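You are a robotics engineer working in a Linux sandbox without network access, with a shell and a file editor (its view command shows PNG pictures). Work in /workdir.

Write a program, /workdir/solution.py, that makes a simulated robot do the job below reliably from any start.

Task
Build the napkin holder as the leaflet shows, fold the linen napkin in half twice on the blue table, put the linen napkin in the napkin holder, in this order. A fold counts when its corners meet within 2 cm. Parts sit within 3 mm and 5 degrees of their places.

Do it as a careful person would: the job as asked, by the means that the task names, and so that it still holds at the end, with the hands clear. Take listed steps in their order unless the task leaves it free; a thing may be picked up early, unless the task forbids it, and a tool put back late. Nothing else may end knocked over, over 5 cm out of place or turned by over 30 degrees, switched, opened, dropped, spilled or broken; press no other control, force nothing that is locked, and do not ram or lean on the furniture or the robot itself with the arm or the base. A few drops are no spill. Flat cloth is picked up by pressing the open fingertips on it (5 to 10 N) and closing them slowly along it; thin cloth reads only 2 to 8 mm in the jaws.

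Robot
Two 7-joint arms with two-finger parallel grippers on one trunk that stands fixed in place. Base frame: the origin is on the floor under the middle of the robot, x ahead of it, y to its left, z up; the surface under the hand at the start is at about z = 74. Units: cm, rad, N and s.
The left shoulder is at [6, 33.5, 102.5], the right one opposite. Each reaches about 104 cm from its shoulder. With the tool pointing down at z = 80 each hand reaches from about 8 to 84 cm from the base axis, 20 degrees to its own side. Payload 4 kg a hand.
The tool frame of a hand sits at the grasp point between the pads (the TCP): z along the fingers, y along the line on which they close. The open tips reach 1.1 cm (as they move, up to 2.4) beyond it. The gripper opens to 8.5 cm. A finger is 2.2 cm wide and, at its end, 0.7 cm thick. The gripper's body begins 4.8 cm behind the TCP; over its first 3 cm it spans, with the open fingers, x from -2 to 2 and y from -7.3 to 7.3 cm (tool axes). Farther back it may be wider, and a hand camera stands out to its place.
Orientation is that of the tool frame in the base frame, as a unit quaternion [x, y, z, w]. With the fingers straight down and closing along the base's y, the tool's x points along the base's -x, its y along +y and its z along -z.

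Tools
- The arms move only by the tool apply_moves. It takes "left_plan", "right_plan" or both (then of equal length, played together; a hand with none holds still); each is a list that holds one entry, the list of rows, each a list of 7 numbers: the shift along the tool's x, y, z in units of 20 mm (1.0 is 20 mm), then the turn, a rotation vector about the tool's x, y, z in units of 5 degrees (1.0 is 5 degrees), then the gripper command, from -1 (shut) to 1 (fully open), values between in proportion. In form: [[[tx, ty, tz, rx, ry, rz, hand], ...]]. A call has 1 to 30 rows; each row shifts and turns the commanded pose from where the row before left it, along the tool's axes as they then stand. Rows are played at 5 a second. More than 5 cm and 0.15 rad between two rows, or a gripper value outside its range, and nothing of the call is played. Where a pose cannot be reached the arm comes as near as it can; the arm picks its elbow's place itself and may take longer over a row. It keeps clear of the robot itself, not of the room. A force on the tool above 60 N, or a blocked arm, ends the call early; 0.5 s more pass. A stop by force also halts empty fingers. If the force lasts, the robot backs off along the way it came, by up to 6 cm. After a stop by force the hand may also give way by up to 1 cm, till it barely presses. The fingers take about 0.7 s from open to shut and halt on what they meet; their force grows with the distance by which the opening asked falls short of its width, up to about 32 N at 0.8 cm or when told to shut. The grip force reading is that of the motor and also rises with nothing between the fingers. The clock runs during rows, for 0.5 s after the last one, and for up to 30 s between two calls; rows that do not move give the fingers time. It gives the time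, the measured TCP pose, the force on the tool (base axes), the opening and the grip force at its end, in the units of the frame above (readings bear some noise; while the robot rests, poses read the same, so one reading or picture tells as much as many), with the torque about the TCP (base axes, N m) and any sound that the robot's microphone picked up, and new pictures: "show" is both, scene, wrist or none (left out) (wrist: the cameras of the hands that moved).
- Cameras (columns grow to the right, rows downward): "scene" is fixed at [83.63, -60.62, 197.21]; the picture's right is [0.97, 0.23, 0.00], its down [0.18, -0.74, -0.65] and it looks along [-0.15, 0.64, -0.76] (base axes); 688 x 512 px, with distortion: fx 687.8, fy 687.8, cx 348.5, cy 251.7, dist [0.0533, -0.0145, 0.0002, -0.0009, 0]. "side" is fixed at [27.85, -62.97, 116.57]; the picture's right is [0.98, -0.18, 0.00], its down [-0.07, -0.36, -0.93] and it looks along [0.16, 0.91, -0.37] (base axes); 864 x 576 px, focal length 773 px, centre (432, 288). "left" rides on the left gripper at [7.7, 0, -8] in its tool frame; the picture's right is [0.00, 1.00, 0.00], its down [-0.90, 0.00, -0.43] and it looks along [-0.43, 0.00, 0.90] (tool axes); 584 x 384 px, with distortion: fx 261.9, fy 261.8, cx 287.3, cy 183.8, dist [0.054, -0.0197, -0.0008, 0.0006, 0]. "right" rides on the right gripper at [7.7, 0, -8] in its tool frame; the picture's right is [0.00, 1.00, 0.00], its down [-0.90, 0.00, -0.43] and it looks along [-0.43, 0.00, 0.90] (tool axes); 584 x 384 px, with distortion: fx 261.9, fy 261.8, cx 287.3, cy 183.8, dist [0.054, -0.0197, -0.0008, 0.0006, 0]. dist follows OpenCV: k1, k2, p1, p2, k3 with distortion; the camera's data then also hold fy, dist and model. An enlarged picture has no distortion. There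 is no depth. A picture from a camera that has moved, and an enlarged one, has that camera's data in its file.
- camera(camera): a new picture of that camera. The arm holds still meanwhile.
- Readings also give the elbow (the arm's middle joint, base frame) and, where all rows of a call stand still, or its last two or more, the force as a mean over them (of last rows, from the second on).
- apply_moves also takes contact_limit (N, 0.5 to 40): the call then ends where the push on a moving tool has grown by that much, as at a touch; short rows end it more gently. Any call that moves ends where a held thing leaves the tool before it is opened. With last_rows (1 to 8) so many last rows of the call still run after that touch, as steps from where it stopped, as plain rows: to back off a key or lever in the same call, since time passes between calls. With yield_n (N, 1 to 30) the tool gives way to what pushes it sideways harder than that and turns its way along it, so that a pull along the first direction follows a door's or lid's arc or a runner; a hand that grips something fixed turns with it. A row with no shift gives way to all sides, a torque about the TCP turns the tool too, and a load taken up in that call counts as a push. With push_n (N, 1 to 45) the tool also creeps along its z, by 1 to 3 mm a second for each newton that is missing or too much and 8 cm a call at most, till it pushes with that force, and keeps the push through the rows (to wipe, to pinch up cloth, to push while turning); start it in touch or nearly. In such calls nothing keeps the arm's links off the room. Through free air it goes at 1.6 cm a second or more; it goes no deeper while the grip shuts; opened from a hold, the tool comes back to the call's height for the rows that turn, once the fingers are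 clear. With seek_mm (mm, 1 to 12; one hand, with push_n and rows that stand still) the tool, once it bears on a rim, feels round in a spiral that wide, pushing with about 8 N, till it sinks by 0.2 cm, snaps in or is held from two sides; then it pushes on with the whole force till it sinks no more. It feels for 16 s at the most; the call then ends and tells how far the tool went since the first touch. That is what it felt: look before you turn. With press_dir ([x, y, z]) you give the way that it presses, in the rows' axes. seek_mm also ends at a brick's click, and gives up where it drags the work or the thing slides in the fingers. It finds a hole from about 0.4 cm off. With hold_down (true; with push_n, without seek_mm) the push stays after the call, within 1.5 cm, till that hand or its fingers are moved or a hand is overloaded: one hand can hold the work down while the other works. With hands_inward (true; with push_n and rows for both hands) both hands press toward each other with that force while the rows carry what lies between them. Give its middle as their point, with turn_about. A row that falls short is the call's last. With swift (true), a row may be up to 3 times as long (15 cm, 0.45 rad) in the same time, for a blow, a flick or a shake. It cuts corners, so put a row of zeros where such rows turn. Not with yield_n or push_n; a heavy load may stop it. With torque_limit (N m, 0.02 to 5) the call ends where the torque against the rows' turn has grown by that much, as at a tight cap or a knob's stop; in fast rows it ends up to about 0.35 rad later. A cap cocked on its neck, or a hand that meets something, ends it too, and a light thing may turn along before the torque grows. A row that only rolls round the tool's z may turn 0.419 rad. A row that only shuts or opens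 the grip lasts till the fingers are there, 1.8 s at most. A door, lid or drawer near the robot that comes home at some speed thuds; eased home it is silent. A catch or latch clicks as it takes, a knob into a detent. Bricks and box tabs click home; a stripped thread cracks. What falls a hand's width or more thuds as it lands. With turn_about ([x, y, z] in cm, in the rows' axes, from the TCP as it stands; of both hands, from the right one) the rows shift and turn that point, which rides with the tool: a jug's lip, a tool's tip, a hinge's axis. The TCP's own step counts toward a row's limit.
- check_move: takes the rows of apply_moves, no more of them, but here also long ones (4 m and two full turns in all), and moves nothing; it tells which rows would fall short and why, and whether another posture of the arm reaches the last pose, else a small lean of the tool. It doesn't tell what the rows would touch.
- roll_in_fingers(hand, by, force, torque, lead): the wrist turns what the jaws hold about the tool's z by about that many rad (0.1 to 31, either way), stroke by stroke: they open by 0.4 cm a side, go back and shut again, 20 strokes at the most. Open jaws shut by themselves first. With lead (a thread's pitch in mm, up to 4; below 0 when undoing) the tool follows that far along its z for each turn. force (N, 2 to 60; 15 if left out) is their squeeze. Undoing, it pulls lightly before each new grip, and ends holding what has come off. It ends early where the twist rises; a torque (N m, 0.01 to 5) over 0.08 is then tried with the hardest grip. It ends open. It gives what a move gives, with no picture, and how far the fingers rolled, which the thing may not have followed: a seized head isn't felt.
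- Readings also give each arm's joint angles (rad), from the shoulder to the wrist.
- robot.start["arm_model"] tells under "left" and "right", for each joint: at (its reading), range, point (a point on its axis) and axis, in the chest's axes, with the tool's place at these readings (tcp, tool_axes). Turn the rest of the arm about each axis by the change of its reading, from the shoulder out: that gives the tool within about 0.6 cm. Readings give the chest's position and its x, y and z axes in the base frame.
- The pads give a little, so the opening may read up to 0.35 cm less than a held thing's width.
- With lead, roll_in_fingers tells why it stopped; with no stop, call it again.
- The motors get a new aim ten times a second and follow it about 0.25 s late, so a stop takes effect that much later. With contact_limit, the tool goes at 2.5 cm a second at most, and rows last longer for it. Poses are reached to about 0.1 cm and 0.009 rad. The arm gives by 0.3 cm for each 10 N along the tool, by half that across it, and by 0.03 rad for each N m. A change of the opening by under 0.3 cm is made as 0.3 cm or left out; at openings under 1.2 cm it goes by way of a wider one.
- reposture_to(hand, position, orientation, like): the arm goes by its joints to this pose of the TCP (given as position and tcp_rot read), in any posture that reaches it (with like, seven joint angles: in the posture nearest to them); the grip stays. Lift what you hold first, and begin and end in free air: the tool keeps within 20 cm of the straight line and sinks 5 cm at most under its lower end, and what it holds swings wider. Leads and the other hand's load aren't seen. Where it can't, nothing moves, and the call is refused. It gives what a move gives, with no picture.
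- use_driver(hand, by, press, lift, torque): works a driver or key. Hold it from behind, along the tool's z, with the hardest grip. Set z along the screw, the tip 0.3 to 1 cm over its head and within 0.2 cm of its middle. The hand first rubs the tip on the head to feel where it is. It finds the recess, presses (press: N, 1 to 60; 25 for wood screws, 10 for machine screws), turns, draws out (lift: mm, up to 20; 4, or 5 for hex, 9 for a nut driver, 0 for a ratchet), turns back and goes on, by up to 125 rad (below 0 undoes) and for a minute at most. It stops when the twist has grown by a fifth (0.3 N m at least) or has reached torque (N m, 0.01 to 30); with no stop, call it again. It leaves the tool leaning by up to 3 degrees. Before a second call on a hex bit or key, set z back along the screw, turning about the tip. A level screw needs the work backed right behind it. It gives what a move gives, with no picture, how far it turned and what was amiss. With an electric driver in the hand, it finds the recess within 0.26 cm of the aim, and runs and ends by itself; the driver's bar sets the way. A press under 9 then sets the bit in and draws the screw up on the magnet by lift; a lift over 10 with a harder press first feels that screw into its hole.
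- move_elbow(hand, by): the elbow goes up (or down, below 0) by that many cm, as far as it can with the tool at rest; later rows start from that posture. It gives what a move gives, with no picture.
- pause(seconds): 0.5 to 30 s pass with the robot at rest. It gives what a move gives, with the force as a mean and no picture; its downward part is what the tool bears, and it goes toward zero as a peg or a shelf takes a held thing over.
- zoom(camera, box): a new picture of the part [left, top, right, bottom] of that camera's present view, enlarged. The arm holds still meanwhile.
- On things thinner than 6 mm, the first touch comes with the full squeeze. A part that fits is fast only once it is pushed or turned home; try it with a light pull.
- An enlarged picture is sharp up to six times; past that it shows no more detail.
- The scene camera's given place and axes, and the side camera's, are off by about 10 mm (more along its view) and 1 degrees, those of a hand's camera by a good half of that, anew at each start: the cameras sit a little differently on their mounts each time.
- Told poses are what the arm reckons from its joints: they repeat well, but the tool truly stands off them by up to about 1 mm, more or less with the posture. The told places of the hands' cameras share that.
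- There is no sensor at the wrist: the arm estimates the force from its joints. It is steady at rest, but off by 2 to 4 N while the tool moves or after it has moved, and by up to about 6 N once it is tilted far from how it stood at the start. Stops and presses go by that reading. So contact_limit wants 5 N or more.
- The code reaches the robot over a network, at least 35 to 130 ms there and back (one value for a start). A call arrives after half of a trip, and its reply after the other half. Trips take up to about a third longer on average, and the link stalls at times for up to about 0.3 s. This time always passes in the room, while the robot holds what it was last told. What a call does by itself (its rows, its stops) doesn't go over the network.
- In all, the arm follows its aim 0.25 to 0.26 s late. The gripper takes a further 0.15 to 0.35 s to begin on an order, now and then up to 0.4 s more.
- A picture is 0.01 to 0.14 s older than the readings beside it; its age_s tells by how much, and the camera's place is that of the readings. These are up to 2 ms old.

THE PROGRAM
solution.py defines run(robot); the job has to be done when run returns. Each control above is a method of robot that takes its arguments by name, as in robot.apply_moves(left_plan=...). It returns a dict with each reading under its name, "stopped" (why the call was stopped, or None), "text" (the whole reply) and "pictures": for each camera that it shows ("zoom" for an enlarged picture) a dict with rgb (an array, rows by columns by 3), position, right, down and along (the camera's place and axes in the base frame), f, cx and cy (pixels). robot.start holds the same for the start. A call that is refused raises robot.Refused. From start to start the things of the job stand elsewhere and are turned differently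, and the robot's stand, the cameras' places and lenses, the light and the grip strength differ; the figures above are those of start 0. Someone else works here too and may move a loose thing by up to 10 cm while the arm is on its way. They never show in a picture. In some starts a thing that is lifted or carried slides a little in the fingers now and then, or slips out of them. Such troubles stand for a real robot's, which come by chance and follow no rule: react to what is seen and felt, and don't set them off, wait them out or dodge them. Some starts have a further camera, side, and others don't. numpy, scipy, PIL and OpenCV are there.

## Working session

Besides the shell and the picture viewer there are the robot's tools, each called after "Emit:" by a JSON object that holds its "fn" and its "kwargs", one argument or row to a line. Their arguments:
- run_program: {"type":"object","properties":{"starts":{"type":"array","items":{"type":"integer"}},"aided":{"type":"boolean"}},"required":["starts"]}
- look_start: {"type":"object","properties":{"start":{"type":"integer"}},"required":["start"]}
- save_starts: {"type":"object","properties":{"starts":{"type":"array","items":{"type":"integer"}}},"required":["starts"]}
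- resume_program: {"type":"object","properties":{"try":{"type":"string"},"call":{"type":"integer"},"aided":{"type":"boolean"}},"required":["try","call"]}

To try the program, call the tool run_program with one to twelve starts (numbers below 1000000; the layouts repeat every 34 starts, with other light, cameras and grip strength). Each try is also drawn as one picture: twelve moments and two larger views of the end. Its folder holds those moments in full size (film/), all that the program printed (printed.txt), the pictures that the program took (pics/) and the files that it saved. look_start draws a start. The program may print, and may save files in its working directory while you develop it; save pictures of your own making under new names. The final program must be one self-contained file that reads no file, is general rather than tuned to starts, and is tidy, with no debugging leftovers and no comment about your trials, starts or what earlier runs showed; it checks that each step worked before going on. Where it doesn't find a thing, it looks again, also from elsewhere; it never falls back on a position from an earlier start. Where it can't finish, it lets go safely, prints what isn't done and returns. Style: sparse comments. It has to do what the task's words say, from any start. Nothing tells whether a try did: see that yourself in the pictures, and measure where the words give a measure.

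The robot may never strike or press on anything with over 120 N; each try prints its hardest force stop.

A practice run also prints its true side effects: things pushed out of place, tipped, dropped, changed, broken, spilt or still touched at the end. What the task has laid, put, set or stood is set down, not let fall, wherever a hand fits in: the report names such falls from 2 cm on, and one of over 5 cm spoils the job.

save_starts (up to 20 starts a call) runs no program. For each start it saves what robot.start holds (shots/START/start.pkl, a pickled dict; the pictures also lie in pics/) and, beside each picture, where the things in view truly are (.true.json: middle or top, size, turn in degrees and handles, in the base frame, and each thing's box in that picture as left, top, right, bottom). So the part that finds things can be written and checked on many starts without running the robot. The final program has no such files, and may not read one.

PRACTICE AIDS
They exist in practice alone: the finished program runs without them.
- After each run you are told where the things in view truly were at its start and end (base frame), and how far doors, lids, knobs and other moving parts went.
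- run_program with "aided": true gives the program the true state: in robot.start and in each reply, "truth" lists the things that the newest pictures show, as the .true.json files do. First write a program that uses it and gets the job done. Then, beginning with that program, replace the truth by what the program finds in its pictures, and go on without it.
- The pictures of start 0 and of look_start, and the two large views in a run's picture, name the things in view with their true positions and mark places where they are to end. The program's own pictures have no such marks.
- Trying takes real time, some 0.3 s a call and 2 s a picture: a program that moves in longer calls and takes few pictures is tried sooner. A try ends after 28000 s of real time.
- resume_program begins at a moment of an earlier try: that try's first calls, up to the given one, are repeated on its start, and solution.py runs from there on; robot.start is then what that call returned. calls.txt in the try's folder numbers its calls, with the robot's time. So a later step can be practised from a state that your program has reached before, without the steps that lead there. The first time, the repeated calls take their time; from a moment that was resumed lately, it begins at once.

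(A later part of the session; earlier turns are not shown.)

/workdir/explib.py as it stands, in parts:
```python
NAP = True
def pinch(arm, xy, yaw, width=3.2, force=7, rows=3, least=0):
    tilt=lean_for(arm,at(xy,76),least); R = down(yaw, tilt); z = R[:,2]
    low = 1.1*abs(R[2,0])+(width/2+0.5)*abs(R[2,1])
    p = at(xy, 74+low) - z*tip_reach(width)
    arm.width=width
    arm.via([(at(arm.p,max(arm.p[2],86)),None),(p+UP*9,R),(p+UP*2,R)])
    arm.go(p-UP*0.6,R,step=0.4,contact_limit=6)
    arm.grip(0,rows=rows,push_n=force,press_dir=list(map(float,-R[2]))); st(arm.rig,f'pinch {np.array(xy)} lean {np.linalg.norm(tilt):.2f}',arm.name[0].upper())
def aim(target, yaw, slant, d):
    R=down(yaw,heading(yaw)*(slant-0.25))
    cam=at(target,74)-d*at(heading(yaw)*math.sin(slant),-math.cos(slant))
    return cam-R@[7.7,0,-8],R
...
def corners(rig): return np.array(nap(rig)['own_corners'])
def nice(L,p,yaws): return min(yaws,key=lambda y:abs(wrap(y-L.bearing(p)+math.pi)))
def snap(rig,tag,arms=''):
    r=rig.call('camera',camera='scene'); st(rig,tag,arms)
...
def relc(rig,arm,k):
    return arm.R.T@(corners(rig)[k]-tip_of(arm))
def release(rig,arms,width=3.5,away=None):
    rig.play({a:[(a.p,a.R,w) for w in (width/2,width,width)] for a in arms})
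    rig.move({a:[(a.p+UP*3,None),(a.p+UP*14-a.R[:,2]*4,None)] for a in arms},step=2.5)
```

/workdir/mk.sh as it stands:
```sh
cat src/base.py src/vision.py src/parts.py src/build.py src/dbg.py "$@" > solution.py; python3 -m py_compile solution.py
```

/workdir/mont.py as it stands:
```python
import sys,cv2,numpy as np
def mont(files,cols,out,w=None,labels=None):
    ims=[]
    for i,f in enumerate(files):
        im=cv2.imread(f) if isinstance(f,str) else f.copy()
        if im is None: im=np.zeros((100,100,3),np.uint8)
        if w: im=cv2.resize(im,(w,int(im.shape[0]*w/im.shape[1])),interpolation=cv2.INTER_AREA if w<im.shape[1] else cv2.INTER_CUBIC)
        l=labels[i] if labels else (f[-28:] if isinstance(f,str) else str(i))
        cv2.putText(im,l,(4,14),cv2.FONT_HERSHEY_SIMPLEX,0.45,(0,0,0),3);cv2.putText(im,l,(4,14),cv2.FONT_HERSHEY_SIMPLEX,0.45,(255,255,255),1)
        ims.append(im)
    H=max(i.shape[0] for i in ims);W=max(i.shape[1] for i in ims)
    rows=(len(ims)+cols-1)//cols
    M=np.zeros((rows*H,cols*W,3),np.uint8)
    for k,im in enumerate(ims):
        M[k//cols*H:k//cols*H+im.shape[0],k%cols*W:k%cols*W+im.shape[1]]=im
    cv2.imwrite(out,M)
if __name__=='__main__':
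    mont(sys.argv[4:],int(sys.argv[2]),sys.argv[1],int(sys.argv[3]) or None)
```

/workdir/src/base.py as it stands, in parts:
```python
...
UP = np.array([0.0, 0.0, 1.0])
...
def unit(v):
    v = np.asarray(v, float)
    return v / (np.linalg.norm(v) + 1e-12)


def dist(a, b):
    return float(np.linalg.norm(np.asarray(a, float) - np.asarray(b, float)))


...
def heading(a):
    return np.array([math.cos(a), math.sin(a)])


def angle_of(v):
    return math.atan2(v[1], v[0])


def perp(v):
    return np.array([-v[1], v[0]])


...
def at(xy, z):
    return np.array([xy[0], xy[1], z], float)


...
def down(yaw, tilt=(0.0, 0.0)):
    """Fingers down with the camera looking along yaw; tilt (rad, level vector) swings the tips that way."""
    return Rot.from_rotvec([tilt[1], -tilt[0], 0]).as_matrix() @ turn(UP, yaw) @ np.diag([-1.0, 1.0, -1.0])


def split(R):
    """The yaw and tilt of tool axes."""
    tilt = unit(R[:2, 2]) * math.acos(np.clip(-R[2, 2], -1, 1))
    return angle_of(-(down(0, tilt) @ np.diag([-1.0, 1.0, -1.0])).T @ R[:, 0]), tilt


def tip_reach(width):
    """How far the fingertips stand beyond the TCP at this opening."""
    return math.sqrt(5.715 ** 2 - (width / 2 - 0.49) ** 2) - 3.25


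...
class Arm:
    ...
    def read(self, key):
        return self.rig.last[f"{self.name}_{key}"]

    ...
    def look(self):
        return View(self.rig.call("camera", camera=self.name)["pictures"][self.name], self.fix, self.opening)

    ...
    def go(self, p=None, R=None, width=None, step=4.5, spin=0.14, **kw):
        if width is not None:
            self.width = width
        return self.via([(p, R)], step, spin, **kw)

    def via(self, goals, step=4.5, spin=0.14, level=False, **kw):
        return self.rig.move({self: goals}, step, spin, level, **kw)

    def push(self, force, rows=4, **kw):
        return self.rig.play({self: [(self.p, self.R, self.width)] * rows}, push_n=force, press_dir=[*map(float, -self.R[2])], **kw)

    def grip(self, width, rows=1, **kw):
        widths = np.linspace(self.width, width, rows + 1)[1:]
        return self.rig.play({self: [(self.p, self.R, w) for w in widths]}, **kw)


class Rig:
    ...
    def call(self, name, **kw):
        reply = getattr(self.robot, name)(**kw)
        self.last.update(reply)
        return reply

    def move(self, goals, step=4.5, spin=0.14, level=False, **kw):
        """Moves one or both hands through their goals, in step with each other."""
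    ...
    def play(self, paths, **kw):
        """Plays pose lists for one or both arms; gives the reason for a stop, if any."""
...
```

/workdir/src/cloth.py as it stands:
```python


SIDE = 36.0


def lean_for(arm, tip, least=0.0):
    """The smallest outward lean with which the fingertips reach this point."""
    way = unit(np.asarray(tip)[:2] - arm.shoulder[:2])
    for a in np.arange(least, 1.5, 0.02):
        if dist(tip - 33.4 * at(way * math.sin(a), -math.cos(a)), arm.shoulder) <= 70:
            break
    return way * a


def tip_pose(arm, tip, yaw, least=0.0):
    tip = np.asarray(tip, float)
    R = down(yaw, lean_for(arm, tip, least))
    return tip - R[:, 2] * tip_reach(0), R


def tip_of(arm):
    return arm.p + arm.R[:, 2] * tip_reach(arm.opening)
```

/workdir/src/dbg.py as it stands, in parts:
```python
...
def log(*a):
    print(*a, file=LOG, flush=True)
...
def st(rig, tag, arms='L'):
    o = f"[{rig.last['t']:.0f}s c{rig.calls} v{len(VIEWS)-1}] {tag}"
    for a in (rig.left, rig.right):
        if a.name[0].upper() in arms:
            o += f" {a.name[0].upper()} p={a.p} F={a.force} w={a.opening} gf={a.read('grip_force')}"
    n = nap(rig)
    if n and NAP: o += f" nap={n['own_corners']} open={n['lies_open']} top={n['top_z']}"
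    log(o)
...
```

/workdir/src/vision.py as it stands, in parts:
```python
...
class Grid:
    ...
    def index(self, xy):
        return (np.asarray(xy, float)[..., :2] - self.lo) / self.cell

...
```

View /workdir/v/a.jpg

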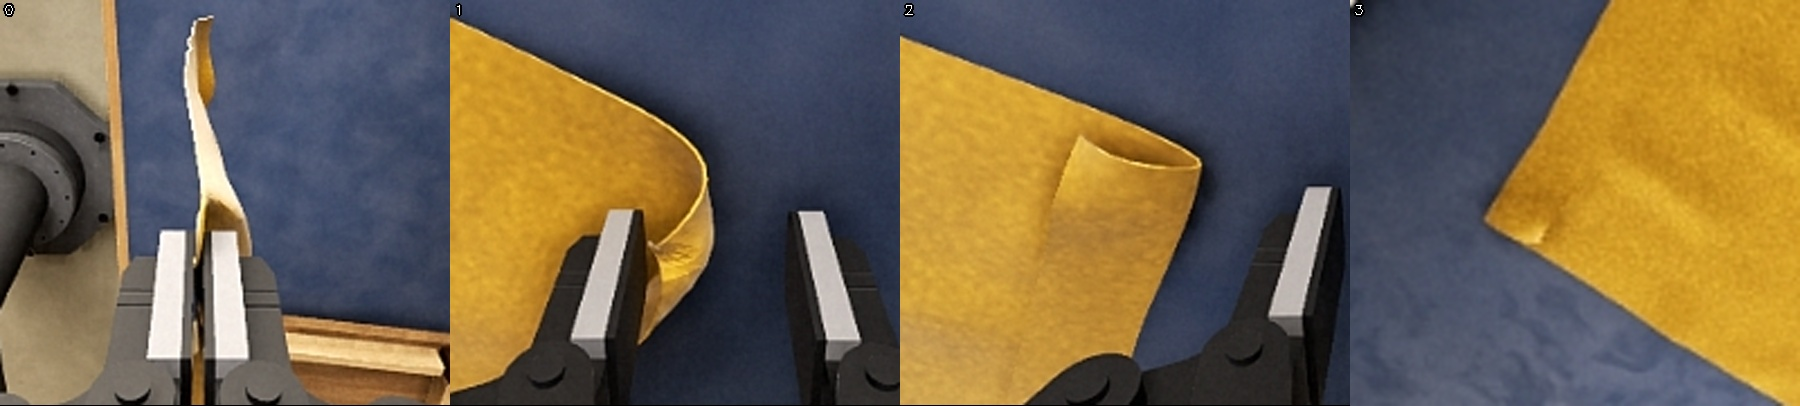

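```bash
cd /workdir; cat > exp.py <<'E'
def run(robot):
    rig = Rig(robot); L = rig.left; Rt = rig.right
    near=34.5; y0=31; H=math.pi/2
    L.width=Rt.width=0
    release(rig,[L]); snap(rig,'rel')
    K=corners(rig); C,D=K[1,:2],K[0,:2]; u=unit(D-C); n=-perp(u)
    dD=unit(n-u)
    yl=nice(L,D,[angle_of(dD)+k*H for k in (1,-1)])
    pinch(L,D+dD*1.7,yl,3.6); yr=split(Rt.R)[0]
    Ln=dist(tip_of(L),tip_of(Rt))+0.3
    def both(c,a,z,yl,yr,least=0.3): return tip_pose(L,at(np.array(c)+heading(a)*Ln,z),yl), tip_pose(Rt,at(c,z),yr,least)
    def run_(ws,step):
        rig.move({L:[w[0] for w in ws],Rt:[w[1] for w in ws]},step=step)
    c=tip_of(Rt)[:2]; a=angle_of(u)
    run_([both(c,a,86,yl,yr),both((near+16,y0),(a+H)/2,104,-H,-H-0.3),both((near+4,y0),H,114,-H,-H-0.2,0.5),both((near-4,y0),H,110,-H,-H-0.2),both((near-4,y0),H,92,-H,-H-0.2)],3); snap(rig,'low')
    run_([both((near+6,y0),H,82,-H,-H-0.3),both((near+28,y0),H,77,-H,-2.0),both((near+36,y0),H,75.5,-H,-2.0)],2); snap(rig,'laid')
    rig.play({a:[(a.p,a.R,w) for w in (2,4,5,5)] for a in (L,Rt)})
    rig.move({a:[(a.p-a.R[:,2]*6,None),(a.p-a.R[:,2]*8+[-10,0,14],None)] for a in (L,Rt)},step=2.5); snap(rig,'flat'); L.look(); Rt.look()
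    K=corners(rig); A,B=K[2,:2],K[3,:2]; u=unit(B-A); n=-perp(u)
    dA,dB=unit(n+u),unit(n-u)
    yr=angle_of(dA)-H-math.pi; yl=angle_of(dB)-H
    yr=nice(Rt,A,[angle_of(dA)+k*H for k in (1,-1)]); yl=nice(L,B,[angle_of(dB)+k*H for k in (1,-1)]); log(yl,yr)
    pinch(Rt,A+dA*1.7,yr,3.6); pinch(L,B+dB*1.7,yl,3.6); snap(rig,'pinched'); log(relc(rig,L,3),relc(rig,Rt,2),rig.calls)
E
sh mk.sh src/cloth.py explib.py exp.py
```

```text
(no output)
```

Emit:
{"fn": "resume_program", "kwargs": {
  "try": "017_start0",
  "call": 176,
  "aided": true
}}

```text
start 0: the program ran to its end; ended at 358 s after 22 calls; force stops 0; side effects: linen napkin is still touched; picture: runs/021_start0/film.png
truly, at the start (base frame, cm): napkin holder middle [56.6, 6.3, 74.9], turned -6.0 degrees; corner post middle [38.2, 51.1, 76.4], turned 84.0 degrees; corner post middle [47.1, 35.6, 76.4], turned -125.0 degrees; corner post middle [53.5, 60.1, 76.4], turned 125.0 degrees; corner post middle [42.2, 47.5, 76.4], turned -111.0 degrees; side slat middle [56.8, 28.4, 75.8], turned -163.0 degrees; side slat middle [47.7, 41.4, 75.8], turned 179.0 degrees; side slat middle [65.4, 47.4, 75.8], turned -89.0 degrees; linen napkin middle [57.0, 71.2, 76.2], its own corners [[57.9, 68.5, 74.6], [64.5, 63.5, 74.9], [65.4, 71.6, 77.6], [42.3, 77.5, 74.2]], 24% lying open; blue table top [68.5, 49.0, 74.0], turned 180.0 degrees; napkin holder top [56.6, 6.3, 75.8], turned -6.0 degrees
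truly, at the end (base frame, cm): napkin holder middle [56.6, 6.3, 74.9], turned -6.0 degrees; corner post middle [43.2, -4.6, 77.0], turned 84.0 degrees; corner post middle [70.1, 17.1, 77.0], turned 174.0 degrees; corner post middle [67.5, -7.2, 77.0], turned 84.0 degrees; corner post middle [45.8, 19.7, 77.0], turned -96.0 degrees; side slat middle [68.7, 4.9, 76.7], turned -96.0 degrees; side slat middle [58.0, 18.4, 76.7], turned 174.0 degrees; side slat middle [44.5, 7.5, 76.7], turned -96.0 degrees; linen napkin middle [58.1, 44.8, 74.1], its own corners [[67.5, 63.6, 75.6], [71.3, 30.0, 75.5], [46.4, 23.7, 74.0], [40.2, 57.2, 74.0]], 87% lying open; blue table top [68.5, 49.0, 74.0], turned 180.0 degrees; napkin holder top [56.6, 6.3, 75.8], turned -6.0 degrees; leaflet middle [85.2, 46.1, 87.3], turned -91.0 degrees
```

```bash
cd /workdir; cut -c1-300 runs/021_start0/log.txt; python3 mont.py v/a.jpg 4 480 runs/021_start0/v00[0-7].png $(ls runs/021_start0/pics/*scene.png | tail -2)
```

```text
[308s c3 v-1] rel nap=[[44.8, 54.9, 74.1], [59.8, 26.5, 78.1], [50.5, 55.0, 74.1], [73.6, 71.7, 76.0]] open=0.5 top=80.0
[320s c6 v-1] pinch [46.42 54.4 ] lean 0.00 L p=[46.51 54.34 76.55] F=[2.2 1.5 5.9] w=0.17 gf=31.9 nap=[[46.5, 54.6, 74.1], [59.8, 26.5, 78.1], [50.4, 55.0, 74.1], [73.8, 71.5, 76.1]] open=0.5 top=80.0
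[326s c8 v-1] low nap=[[30.3, 61.0, 91.7], [29.8, 28.5, 95.7], [24.6, 27.3, 66.7], [31.5, 59.3, 60.5]] open=0.11 top=97.3
[332s c10 v-1] laid nap=[[70.4, 61.0, 75.5], [68.1, 28.0, 77.9], [46.3, 23.4, 74.2], [38.8, 58.1, 74.1]] open=0.81 top=80.3
[338s c13 v-1] flat nap=[[68.9, 62.5, 75.7], [71.4, 29.1, 75.7], [46.4, 23.4, 74.2], [38.8, 58.2, 74.1]] open=0.88 top=76.3
-2.1411796084448382 2.5712093719398514
[347s c18 v1] pinch [47.32 24.83] lean 0.06 R p=[47.24 24.73 76.51] F=[-1.8  1.3 -0.7] w=0.0 gf=22.8 nap=[[68.9, 62.5, 75.7], [71.4, 29.1, 75.6], [46.4, 23.4, 74.0], [38.8, 58.2, 74.1]] open=0.88 top=76.3
[358s c21 v1] pinch [40.23 57.28] lean 0.00 L p=[40.28 57.26 76.54] F=[ 2.3 -1.5  8.3] w=0.21 gf=31.8 nap=[[67.5, 63.6, 75.6], [71.3, 29.9, 75.5], [46.4, 23.7, 74.0], [40.2, 57.2, 74.0]] open=0.87 top=76.2
[358s c22 v1] pinched nap=[[67.5, 63.6, 75.6], [71.3, 29.9, 75.5], [46.4, 23.7, 74.0], [40.2, 57.2, 74.0]] open=0.87 top=76.2
[-0.09 -0.03  0.09] [-0.17  1.46 -0.02] 22
```

View /workdir/v/a.jpg

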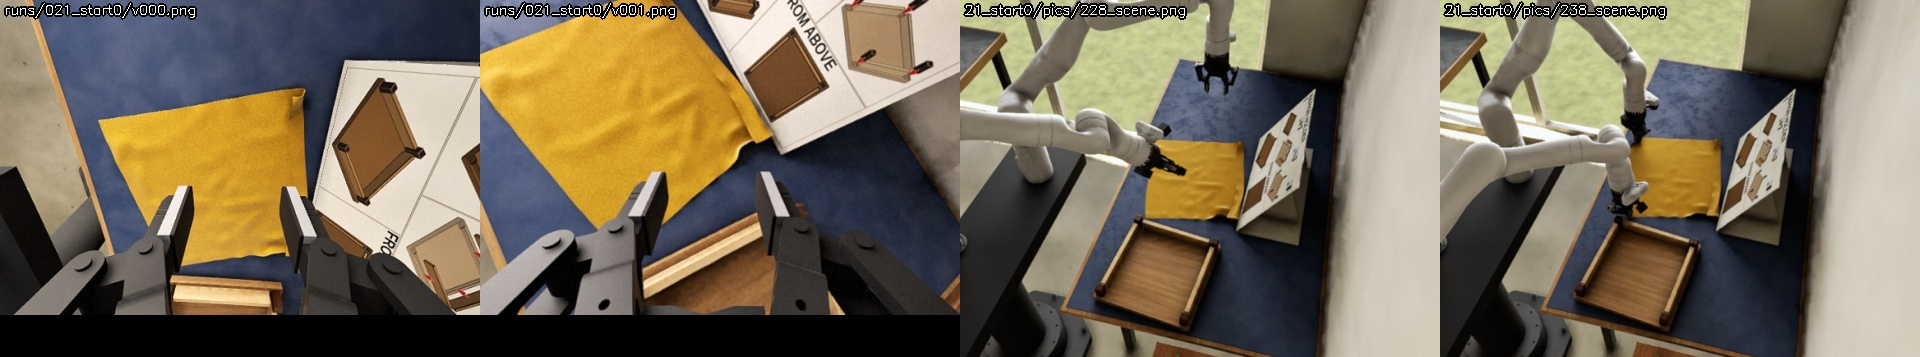

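```bash
cd /workdir; python3 - <<'E'
s=open('explib.py').read()
a=s.index('def pinch'); b=s.index('def aim')
s=s[:a]+'''def pinch(arm, xy, yaw, width=3.2, force=7, rows=3, least=0, high=86, tilt=None):
    if tilt is None: tilt=lean_for(arm,at(xy,76),least)
    R = down(yaw, tilt); z = R[:,2]
    low = 1.1*abs(R[2,0])+(width/2+0.5)*abs(R[2,1])
    p = at(xy, 74+low) - z*tip_reach(width)
    arm.width=width
    arm.via([(at(arm.p,max(arm.p[2],high)),None),(at(p,high),R),(p+UP*2,R)])
    arm.go(p+UP*0.9,R); f0=arm.force
    arm.go(p-UP*0.4,R,step=0.4,contact_limit=6); f1=arm.force; z1=arm.p[2]-p[2]
    F=max(1.5,force+f0[2])
    arm.push(F,rows=3); f2=arm.force; z2=arm.p[2]-p[2]
    arm.grip(0,rows=rows,push_n=F,press_dir=list(map(float,-R[2])))
    log(f'  pinch {arm.name} {np.array(xy)} lean {np.linalg.norm(tilt):.2f} F {f0[2]} {f1[2]} {f2[2]} {arm.force[2]} z {z1:.2f} {z2:.2f} {arm.p[2]-p[2]:.2f} w={arm.opening} gf={arm.read("grip_force")} t={arm.rig.last["t"]}')
'''+s[b:]
open('explib.py','w').write(s)
E
cat > exp.py <<'E'
def run(robot):
    rig = Rig(robot); L = rig.left; Rt = rig.right
    near=34.5; H=math.pi/2
    def K():
        rig.call('camera',camera='scene'); return corners(rig)
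    # shift away from the holder
    k=K(); pinch(L,k[3,:2]+[1.5,-1.5],nice(L,k[3],[0.6,0.6+math.pi]),3.6); L.via([(L.p+UP*1,None),(L.p+[-1,7,1],None)],step=1.5); L.grip(4,rows=3); L.go(L.p+UP*6)
    for arm,i,j in ((Rt,2,3),(L,3,2)):
      for name,cl,ctr,w,F in (('a',(1,1),(1.2,1.2),3.6,7),('a',(1,1),(1.5,1.5),3.6,10),('c',(0,1),(1.0,1.8),3.6,8),('d',(1,0),(1.8,1.0),3.6,8),('b',(1,-1),(2,2),3.4,8)):
        k=K(); A,B=k[i,:2],k[j,:2]; u=unit(B-A); n=perp(u)*np.sign(perp(u)[0]); F2=np.array([u,n])
        c=np.array(cl)@F2; q=A+np.array(ctr)@F2
        pinch(arm,q,nice(arm,A,[angle_of(c)+s*H for s in (1,-1)]),w,F,high=80)
        k1=K(); t=tip_of(arm)
        arm.go(arm.p+UP*4,step=2); k2=K(); t2=tip_of(arm); arm.look()
        arm.go(arm.p-UP*3.3,step=2); arm.grip(5,rows=3); arm.go(arm.p+UP*4); k3=K()
        log(name,w,F,'tip rel',F2@(k1[i]-t)[:2],'lifted',F2@(k2[i]-t2)[:2],round(k2[i,2]-t2[2],1),'after',F2@(k3[i]-t)[:2],k3[i,2],'moved',F2@(k3[i]-k[i])[:2],'other',F2@(k3[j]-k[j])[:2])
      arm.go(at(arm.p,100))
      if arm is Rt: arm.go((36,0,105),down(-2.2))
    snap(rig,'end')
E
sh mk.sh src/cloth.py explib.py exp.py
```

```text
(no output)
```

Emit:
{"fn": "resume_program", "kwargs": {
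  "try": "021_start0",
  "call": 189,
  "aided": true
}}

```text
start 0: the program ran to its end; ended at 550 s after 153 calls; force stops 0; side effects: none; picture: runs/022_start0/film.png
truly, at the start (base frame, cm): napkin holder middle [56.6, 6.3, 74.9], turned -6.0 degrees; corner post middle [38.2, 51.1, 76.4], turned 84.0 degrees; corner post middle [47.1, 35.6, 76.4], turned -125.0 degrees; corner post middle [53.5, 60.1, 76.4], turned 125.0 degrees; corner post middle [42.2, 47.5, 76.4], turned -111.0 degrees; side slat middle [56.8, 28.4, 75.8], turned -163.0 degrees; side slat middle [47.7, 41.4, 75.8], turned 179.0 degrees; side slat middle [65.4, 47.4, 75.8], turned -89.0 degrees; linen napkin middle [57.0, 71.2, 76.2], its own corners [[57.9, 68.5, 74.6], [64.5, 63.5, 74.9], [65.4, 71.6, 77.6], [42.3, 77.5, 74.2]], 24% lying open; blue table top [68.5, 49.0, 74.0], turned 180.0 degrees; napkin holder top [56.6, 6.3, 75.8], turned -6.0 degrees
truly, at the end (base frame, cm): napkin holder middle [56.6, 6.3, 74.9], turned -6.0 degrees; corner post middle [43.2, -4.6, 77.0], turned 84.0 degrees; corner post middle [70.1, 17.1, 77.0], turned 174.0 degrees; corner post middle [67.5, -7.2, 77.0], turned 84.0 degrees; corner post middle [45.8, 19.7, 77.0], turned -96.0 degrees; side slat middle [68.7, 4.9, 76.7], turned -96.0 degrees; side slat middle [58.0, 18.4, 76.7], turned 174.0 degrees; side slat middle [44.5, 7.5, 76.7], turned -96.0 degrees; linen napkin middle [45.5, 48.1, 73.6], its own corners [[56.0, 66.0, 75.5], [59.2, 31.6, 75.4], [31.5, 29.8, 70.2], [34.7, 61.8, 68.1]], 76% lying open; blue table top [68.5, 49.0, 74.0], turned 180.0 degrees; napkin holder top [56.6, 6.3, 75.8], turned -6.0 degrees
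```

```bash
cd /workdir; cut -c1-300 runs/022_start0/log.txt; python3 - <<'E'
import cv2,glob
from mont import mont
mont([cv2.imread(f)[60:330,130:450] for f in sorted(glob.glob('runs/022_start0/v0*.png'))],5,'v/a.jpg',380)
E
```

```text
  pinch left [40.3 56.7] lean 0.00 F 0.7 2.7 7.8 7.5 z 0.14 0.12 0.24 w=0.21 gf=31.5 t=348.3
  pinch right [39.38 32.52] lean 0.14 F -1.4 2.6 5.2 5.5 z -0.06 -0.07 -0.19 w=0.17 gf=0.4 t=368.1
a 3.6 7 tip rel [ 0.01 -0.1 ] lifted [-0.55 -0.67] -3.2 after [-2.64 -2.56] 74.1 moved [-1.37 -1.43] other [-0.78 -1.22]
  pinch right [38.28 31.42] lean 0.10 F -1.0 0.3 8.2 7.9 z 0.05 0.03 -0.07 w=0.0 gf=25.7 t=382.2
a 3.6 10 tip rel [-0.18 -0.24] lifted [-0.88 -0.95] -3.2 after [-3.04 -2.89] 74.1 moved [-1.28 -1.32] other [-1.38 -1.32]
  pinch right [37.29 29.63] lean 0.04 F -1.8 0.0 6.3 6.3 z -0.04 -0.05 0.10 w=0.32 gf=5.6 t=402.9
c 3.6 8 tip rel [-0.98 -0.12] lifted [-0.86 -0.09] 0.2 after [-1.36 -2.02] 74.1 moved [-0.2 -0.1] other [-0.69 -0.51]
  pinch right [36.35 30.23] lean 0.04 F -2.4 0.0 4.9 5.7 z 0.04 0.02 0.10 w=0.13 gf=1.5 t=423.2
d 3.6 8 tip rel [-0.11 -1.6 ] lifted [-1.57 -1.65] -3.2 after [-4.22 -1.5 ] 74.1 moved [-2.29 -0.36] other [-1.77 -1.35]
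  pinch right [36.99 28.21] lean 0.00 F -1.4 -1.0 6.9 7.5 z 0.10 0.07 0.17 w=0.21 gf=3.5 t=442.6
b 3.4 8 tip rel [-1.9  -2.09] lifted [-1.96 -2.09] 1.1 after [-2.4  -2.01] 75.0 moved [-0.2  -0.01] other [-1.18 -0.47]
  pinch left [34.08 58.48] lean 0.00 F 2.7 3.2 8.6 8.2 z 0.11 0.08 0.21 w=0.23 gf=6.3 t=468.1
a 3.6 7 tip rel [ 0.07 -0.19] lifted [ 0.09 -0.17] -0.1 after [-1.96 -1.96] 73.2 moved [-0.75 -0.65] other [-0.68 -1.16]
  pinch left [33.68 58.88] lean 0.00 F 2.1 1.3 11.0 12.8 z 0.11 0.03 0.23 w=0.27 gf=4.6 t=485.8
a 3.6 10 tip rel [-0.65 -0.86] lifted [-0.54 -0.4 ] -0.8 after [-2.67 -1.06] 71.2 moved [-1.27  0.67] other [-1.28 -1.43]
  pinch left [34.3  60.59] lean 0.00 F 1.6 2.0 9.7 10.7 z 0.13 0.07 0.25 w=0.44 gf=8.9 t=504.5
c 3.6 8 tip rel [-1.12 -2.44] lifted [-1.5  -0.03] -3.0 after [ 1.27 -0.34] 72.2 moved [2.2  1.01] other [ 0.2 -0.4]
  pinch left [34.41 57.56] lean 0.00 F 1.1 4.2 10.2 8.5 z 0.13 0.10 0.22 w=0.17 gf=32.7 t=521.5
d 3.6 8 tip rel [-1.92 -0.64] lifted [-1.64 -0.97] -4.1 after [-4.65 -0.06] 69.7 moved [-2.95  1.06] other [-2.26 -0.81]
  pinch left [36.48 60.1 ] lean 0.00 F 1.3 2.0 9.4 10.3 z 0.12 0.10 0.18 w=0.13 gf=8.6 t=542.6
b 3.4 8 tip rel [-2.95 -2.33] lifted [-2.84 -2.4 ] -7.6 after [-1.48 -1.98] 68.1 moved [0.5  0.05] other [-0.02  0.2 ]
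[550s c153 v9] end nap=[[56.0, 66.0, 75.5], [59.2, 31.6, 75.4], [31.5, 29.8, 70.2], [34.7, 61.8, 68.1]] open=0.76 top=76.1
```

View /workdir/v/a.jpg

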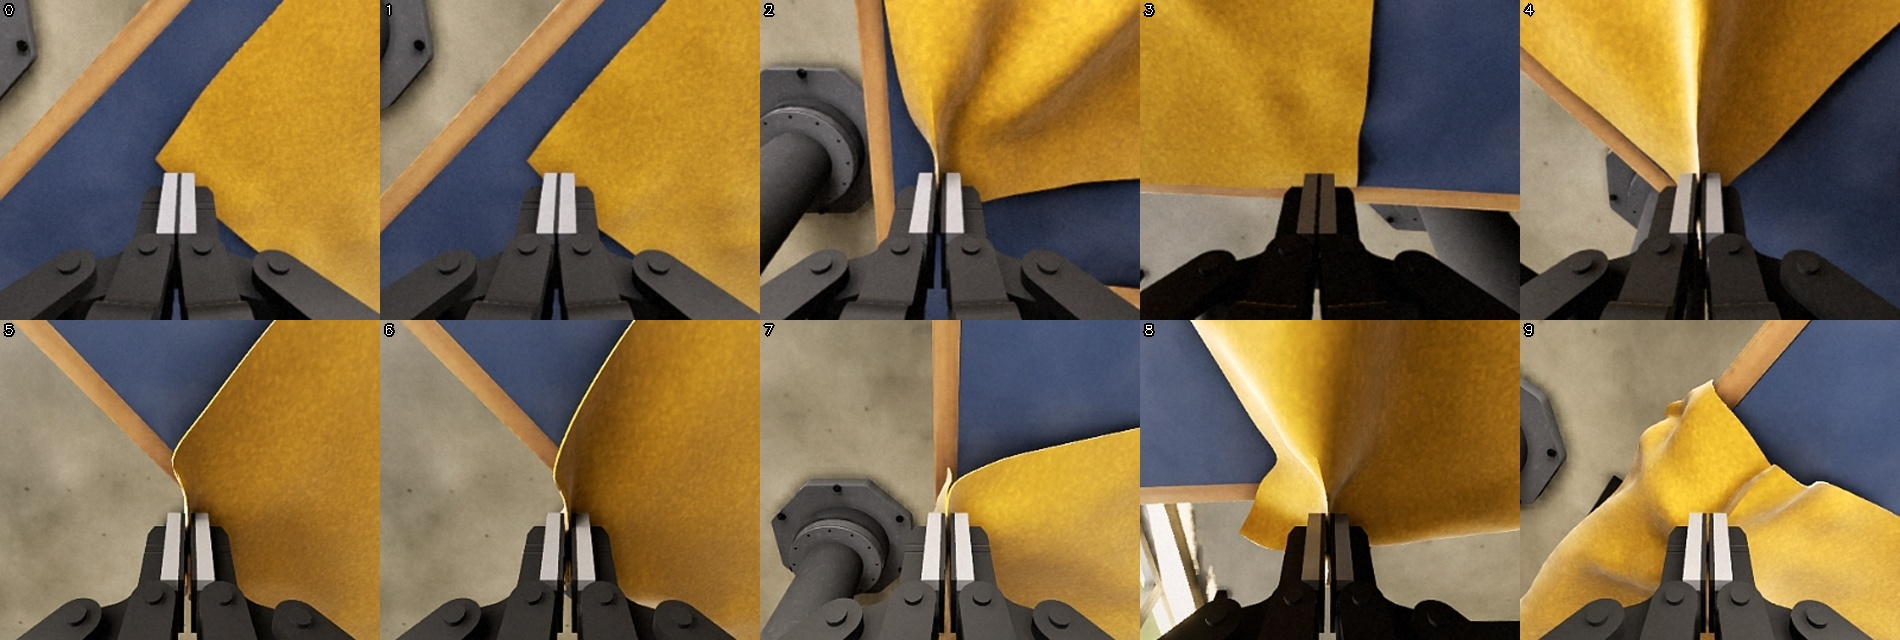

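```bash
cd /workdir; python3 - <<'E'
s=open('explib.py').read()
s=s.replace("    arm.grip(0,rows=rows,push_n=F,press_dir=list(map(float,-R[2])))\n","    arm.rig.play({arm:[(arm.p,arm.R,w) for w in list(np.linspace(width,0,rows+1)[1:])+[0,0]]},push_n=F,press_dir=list(map(float,-R[2])))\n")
open('explib.py','w').write(s)
E
cat > exp.py <<'E'
def run(robot):
    rig = Rig(robot); L = rig.left; Rt = rig.right
    near=34.5; H=math.pi/2; y0=27
    def K(tag=None):
        rig.call('camera',camera='scene')
        if tag: st(rig,tag,'')
        return corners(rig)
    for arm,i,j in ((Rt,2,3),(L,3,2)):
        k=K(); A,B=k[i,:2],k[j,:2]; u=unit(B-A); n=perp(u)*np.sign(perp(u)[0])
        pinch(arm,A+u*0.8+n*1.8,angle_of(n)-H,3.8,8,high=84)
    k=K('pinched'); log(relc(rig,L,3),relc(rig,Rt,2))
    Ln=dist(tip_of(L),tip_of(Rt))+0.2; log(Ln)
    def both(x,z,a=H,y=y0,least=0.15): return tip_pose(L,at(np.array([x,y])+heading(a)*Ln,z),a-2*H), tip_pose(Rt,[x,y,z],a-2*H,least)
    def run_(ws,step): rig.move({L:[w[0] for w in ws],Rt:[w[1] for w in ws]},step=step)
    c=tip_of(Rt); a=angle_of(tip_of(L)-c)
    run_([both(c[0],84,a,c[1]),both(near+10,104,least=0.3),both(near+4,113,least=0.5),both(near-4,112,least=0.4)],3); K('hang'); L.look(); Rt.look()
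    run_([both(near-4,94,least=0.3),both(near+6,86),both(near+22,86),both(near+30,86)],2); K('drawn'); log('calls',rig.calls)
    run_([both(near+22,90),both(near+12,88)],1.5); k=K('back'); L.look(); Rt.look()
    A,B=sorted([k[0],k[1]],key=lambda q:q[1]); u=unit(B-A)[:2]; n=-perp(u)
    def put(dn,z): return tip_pose(L,at(B[:2]-u*0.9+n*dn,z),angle_of(n)-H), tip_pose(Rt,at(A[:2]+u*0.9+n*dn,z),angle_of(n)-H)
    run_([put(5,82),put(2.4,77),put(2.0,75.2)],1); K('put'); L.look(); Rt.look(); log(tip_of(L),tip_of(Rt),'calls',rig.calls)
    rig.play({a:[(a.p,a.R,w) for w in (1,2,3,4,5,5)] for a in (L,Rt)}); K('opened'); L.look(); Rt.look()
    rig.move({a:[(a.p+UP*4,None),(a.p+UP*14,None)] for a in (L,Rt)},step=2.5); K('up'); L.look(); Rt.look()
    Rt.go((36,0,105),down(-2.2))
    L.go(*aim((near+12,45),-H,0.0,42),width=8.5); L.look(); log('calls',rig.calls)
E
sh mk.sh src/cloth.py explib.py exp.py
```

```text
(no output)
```

Emit:
{"fn": "resume_program", "kwargs": {
  "try": "021_start0",
  "call": 189,
  "aided": true
}}

```text
start 0: the program ran to its end; ended at 394 s after 38 calls; force stops 0; side effects: none; picture: runs/023_start0/film.png
truly, at the start (base frame, cm): napkin holder middle [56.6, 6.3, 74.9], turned -6.0 degrees; corner post middle [38.2, 51.1, 76.4], turned 84.0 degrees; corner post middle [47.1, 35.6, 76.4], turned -125.0 degrees; corner post middle [53.5, 60.1, 76.4], turned 125.0 degrees; corner post middle [42.2, 47.5, 76.4], turned -111.0 degrees; side slat middle [56.8, 28.4, 75.8], turned -163.0 degrees; side slat middle [47.7, 41.4, 75.8], turned 179.0 degrees; side slat middle [65.4, 47.4, 75.8], turned -89.0 degrees; linen napkin middle [57.0, 71.2, 76.2], its own corners [[57.9, 68.5, 74.6], [64.5, 63.5, 74.9],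 [65.4, 71.6, 77.6], [42.3, 77.5, 74.2]], 24% lying open; blue table top [68.5, 49.0, 74.0], turned 180.0 degrees; napkin holder top [56.6, 6.3, 75.8], turned -6.0 degrees
truly, at the end (base frame, cm): napkin holder middle [56.6, 6.3, 74.9], turned -6.0 degrees; corner post middle [43.2, -4.6, 77.0], turned 84.0 degrees; corner post middle [70.1, 17.1, 77.0], turned 174.0 degrees; corner post middle [67.5, -7.2, 77.0], turned 84.0 degrees; corner post middle [45.8, 19.7, 77.0], turned -96.0 degrees; side slat middle [68.7, 4.9, 76.7], turned -96.0 degrees; side slat middle [58.0, 18.4, 76.7], turned 174.0 degrees; side slat middle [44.5, 7.5, 76.7], turned -96.0 degrees; linen napkin middle [46.0, 44.2, 74.2], its own corners [[38.4, 61.5, 74.1], [38.1, 26.6, 74.1], [43.9, 27.0, 74.5], [38.7, 57.3, 74.2]], 48% lying open; blue table top [68.5, 49.0, 74.0], turned 180.0 degrees; napkin holder top [56.6, 6.3, 75.8], turned -6.0 degrees
```

```bash
cd /workdir; cut -c1-300 runs/023_start0/log.txt; python3 mont.py v/a.jpg 4 480 runs/023_start0/v0*.png
```

```text
  pinch right [47.99 24.57] lean 0.06 F -1.7 -1.0 7.0 6.9 z -0.05 -0.08 0.07 w=0.17 gf=31.9 t=348.7
  pinch left [40.65 57.72] lean 0.00 F 2.5 2.7 8.8 10.4 z 0.12 0.07 0.24 w=0.4 gf=5.1 t=363.6
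[364s c13 v-1] pinched nap=[[67.6, 63.0, 75.6], [71.7, 29.3, 75.5], [48.2, 24.4, 75.0], [40.6, 58.1, 74.1]] open=0.85 top=76.2
[ 0.27 -0.16 -0.03] [-0.36 -0.01 -0.92]
34.08219755930098
[368s c15 v-1] hang nap=[[27.8, 61.2, 79.4], [29.0, 27.1, 78.7], [30.3, 26.3, 112.7], [30.5, 61.4, 111.7]] open=0.14 top=113.0
[375s c19 v1] drawn nap=[[38.4, 61.5, 74.1], [38.1, 26.6, 74.1], [64.2, 26.3, 86.6], [64.4, 61.3, 86.0]] open=0.77 top=87.3
calls 19
[378s c21 v1] back nap=[[38.4, 61.5, 74.1], [38.1, 26.6, 74.1], [46.4, 26.5, 88.9], [46.4, 61.4, 88.0]] open=0.48 top=89.3
[382s c25 v3] put nap=[[38.5, 61.6, 74.1], [38.1, 26.6, 74.1], [40.1, 27.1, 76.2], [40.3, 60.7, 75.2]] open=0.48 top=76.7
[40.34 60.48 75.12] [40.16 27.52 75.31] calls 27
[386s c29 v5] opened nap=[[38.5, 61.5, 74.1], [38.1, 26.6, 74.1], [42.5, 27.5, 77.3], [38.7, 57.3, 74.2]] open=0.48 top=77.3
[389s c33 v7] up nap=[[38.4, 61.5, 74.1], [38.1, 26.6, 74.1], [43.9, 27.0, 74.5], [38.7, 57.3, 74.2]] open=0.48 top=75.9
calls 38
```

View /workdir/v/a.jpg

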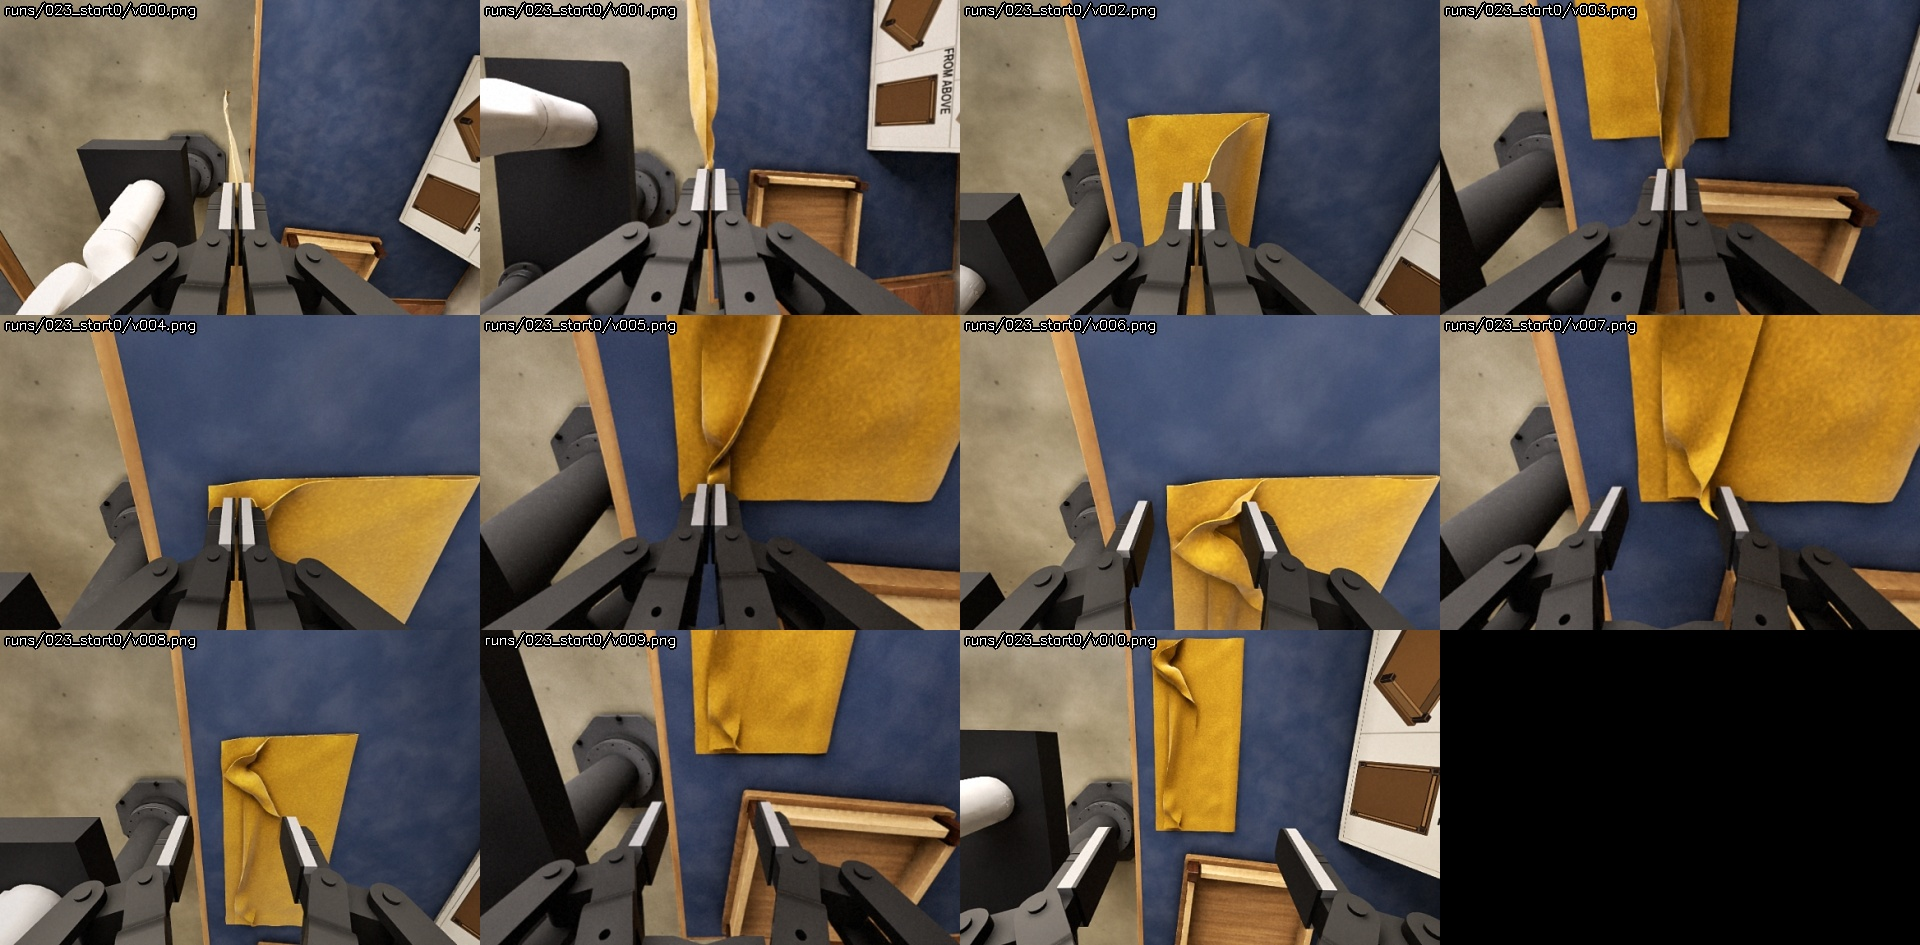

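```bash
cd /workdir; cat > exp.py <<'E'
def run(robot):
    rig = Rig(robot); L = rig.left; Rt = rig.right
    near=34.5; H=math.pi/2; y0=27; L.width=Rt.width=0
    def K(tag=None):
        rig.call('camera',camera='scene')
        if tag: st(rig,tag,'')
        return corners(rig)
    def run_(ws,step): rig.move({L:[w[0] for w in ws],Rt:[w[1] for w in ws]},step=step)
    k=K()
    A,B=sorted([k[0],k[1]],key=lambda q:q[1]); u=unit(B-A)[:2]; n=-perp(u)
    def pose(arm,tip,lean):
        R=down(angle_of(n)-H,n*lean+(u*0.3 if arm is Rt else 0)); return tip-R[:,2]*2.45,R
    def put(dn,h,lean): return pose(L,at(B[:2]-u*0.35+n*dn,74+h),lean), pose(Rt,at(A[:2]+u*0.35+n*dn,74+h),lean)
    run_([put(19,12,0.3),put(14,9,0.4)],1.5); K('back'); L.look(); Rt.look()
    run_([put(9,5,0.5),put(5.5,2.4,0.55),put(2.8,1.4,0.55)],1); K('put'); L.look(); Rt.look(); log(tip_of(L),tip_of(Rt),'calls',rig.calls)
    rig.play({a:[(a.p-at(n,0)*d,a.R,w) for d,w in ((0,0.5),(0,1.0),(0.2,1.4),(0.5,1.8),(0.8,2),(1.0,2))] for a in (L,Rt)}); K('opened'); L.look(); Rt.look()
    rig.move({a:[(a.p-at(n,0)*3+UP*0.5,None),(a.p-at(n,0)*4+UP*10,None)] for a in (L,Rt)},step=1); K('up'); L.look(); Rt.look()
E
sh mk.sh src/cloth.py explib.py exp.py
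```

```text
(no output)
```

Emit:
{"fn": "resume_program", "kwargs": {
  "try": "023_start0",
  "call": 208,
  "aided": true
}}

```text
start 0: the program ran to its end; ended at 391 s after 17 calls; force stops 0; side effects: none; picture: runs/024_start0/film.png
truly, at the start (base frame, cm): napkin holder middle [56.6, 6.3, 74.9], turned -6.0 degrees; corner post middle [38.2, 51.1, 76.4], turned 84.0 degrees; corner post middle [47.1, 35.6, 76.4], turned -125.0 degrees; corner post middle [53.5, 60.1, 76.4], turned 125.0 degrees; corner post middle [42.2, 47.5, 76.4], turned -111.0 degrees; side slat middle [56.8, 28.4, 75.8], turned -163.0 degrees; side slat middle [47.7, 41.4, 75.8], turned 179.0 degrees; side slat middle [65.4, 47.4, 75.8], turned -89.0 degrees; linen napkin middle [57.0, 71.2, 76.2], its own corners [[57.9, 68.5, 74.6], [64.5, 63.5, 74.9], [65.4, 71.6, 77.6], [42.3, 77.5, 74.2]], 24% lying open; blue table top [68.5, 49.0, 74.0], turned 180.0 degrees; napkin holder top [56.6, 6.3, 75.8], turned -6.0 degrees
truly, at the end (base frame, cm): napkin holder middle [56.6, 6.3, 74.9], turned -6.0 degrees; corner post middle [43.2, -4.6, 77.0], turned 84.0 degrees; corner post middle [70.1, 17.1, 77.0], turned 174.0 degrees; corner post middle [67.5, -7.2, 77.0], turned 84.0 degrees; corner post middle [45.8, 19.7, 77.0], turned -96.0 degrees; side slat middle [68.7, 4.9, 76.7], turned -96.0 degrees; side slat middle [58.0, 18.4, 76.7], turned 174.0 degrees; side slat middle [44.5, 7.5, 76.7], turned -96.0 degrees; linen napkin middle [47.1, 44.3, 74.2], its own corners [[38.2, 61.5, 74.1], [38.1, 26.6, 74.1], [39.5, 26.8, 74.7], [40.3, 61.4, 74.3]], 52% lying open; blue table top [68.5, 49.0, 74.0], turned 180.0 degrees; napkin holder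 top [56.6, 6.3, 75.8], turned -6.0 degrees
```

```bash
cd /workdir; cut -c1-300 runs/024_start0/log.txt; python3 mont.py v/a.jpg 4 480 runs/024_start0/v0*.png
```

```text
[378s c3 v-1] back nap=[[38.4, 61.5, 74.1], [38.1, 26.6, 74.1], [51.8, 26.3, 83.8], [52.3, 61.3, 83.1]] open=0.59 top=84.3
[382s c7 v1] put nap=[[38.2, 61.5, 74.1], [38.1, 26.6, 74.1], [40.4, 26.3, 76.0], [41.2, 61.4, 75.5]] open=0.52 top=76.5
[41.26 61.12 75.49] [40.88 26.9  75.31] calls 9
[385s c11 v3] opened nap=[[38.2, 61.5, 74.1], [38.1, 26.6, 74.1], [39.5, 26.8, 74.7], [40.3, 61.4, 74.3]] open=0.52 top=75.7
[390s c15 v5] up nap=[[38.2, 61.5, 74.1], [38.1, 26.6, 74.1], [39.5, 26.8, 74.7], [40.3, 61.4, 74.3]] open=0.52 top=75.7
```

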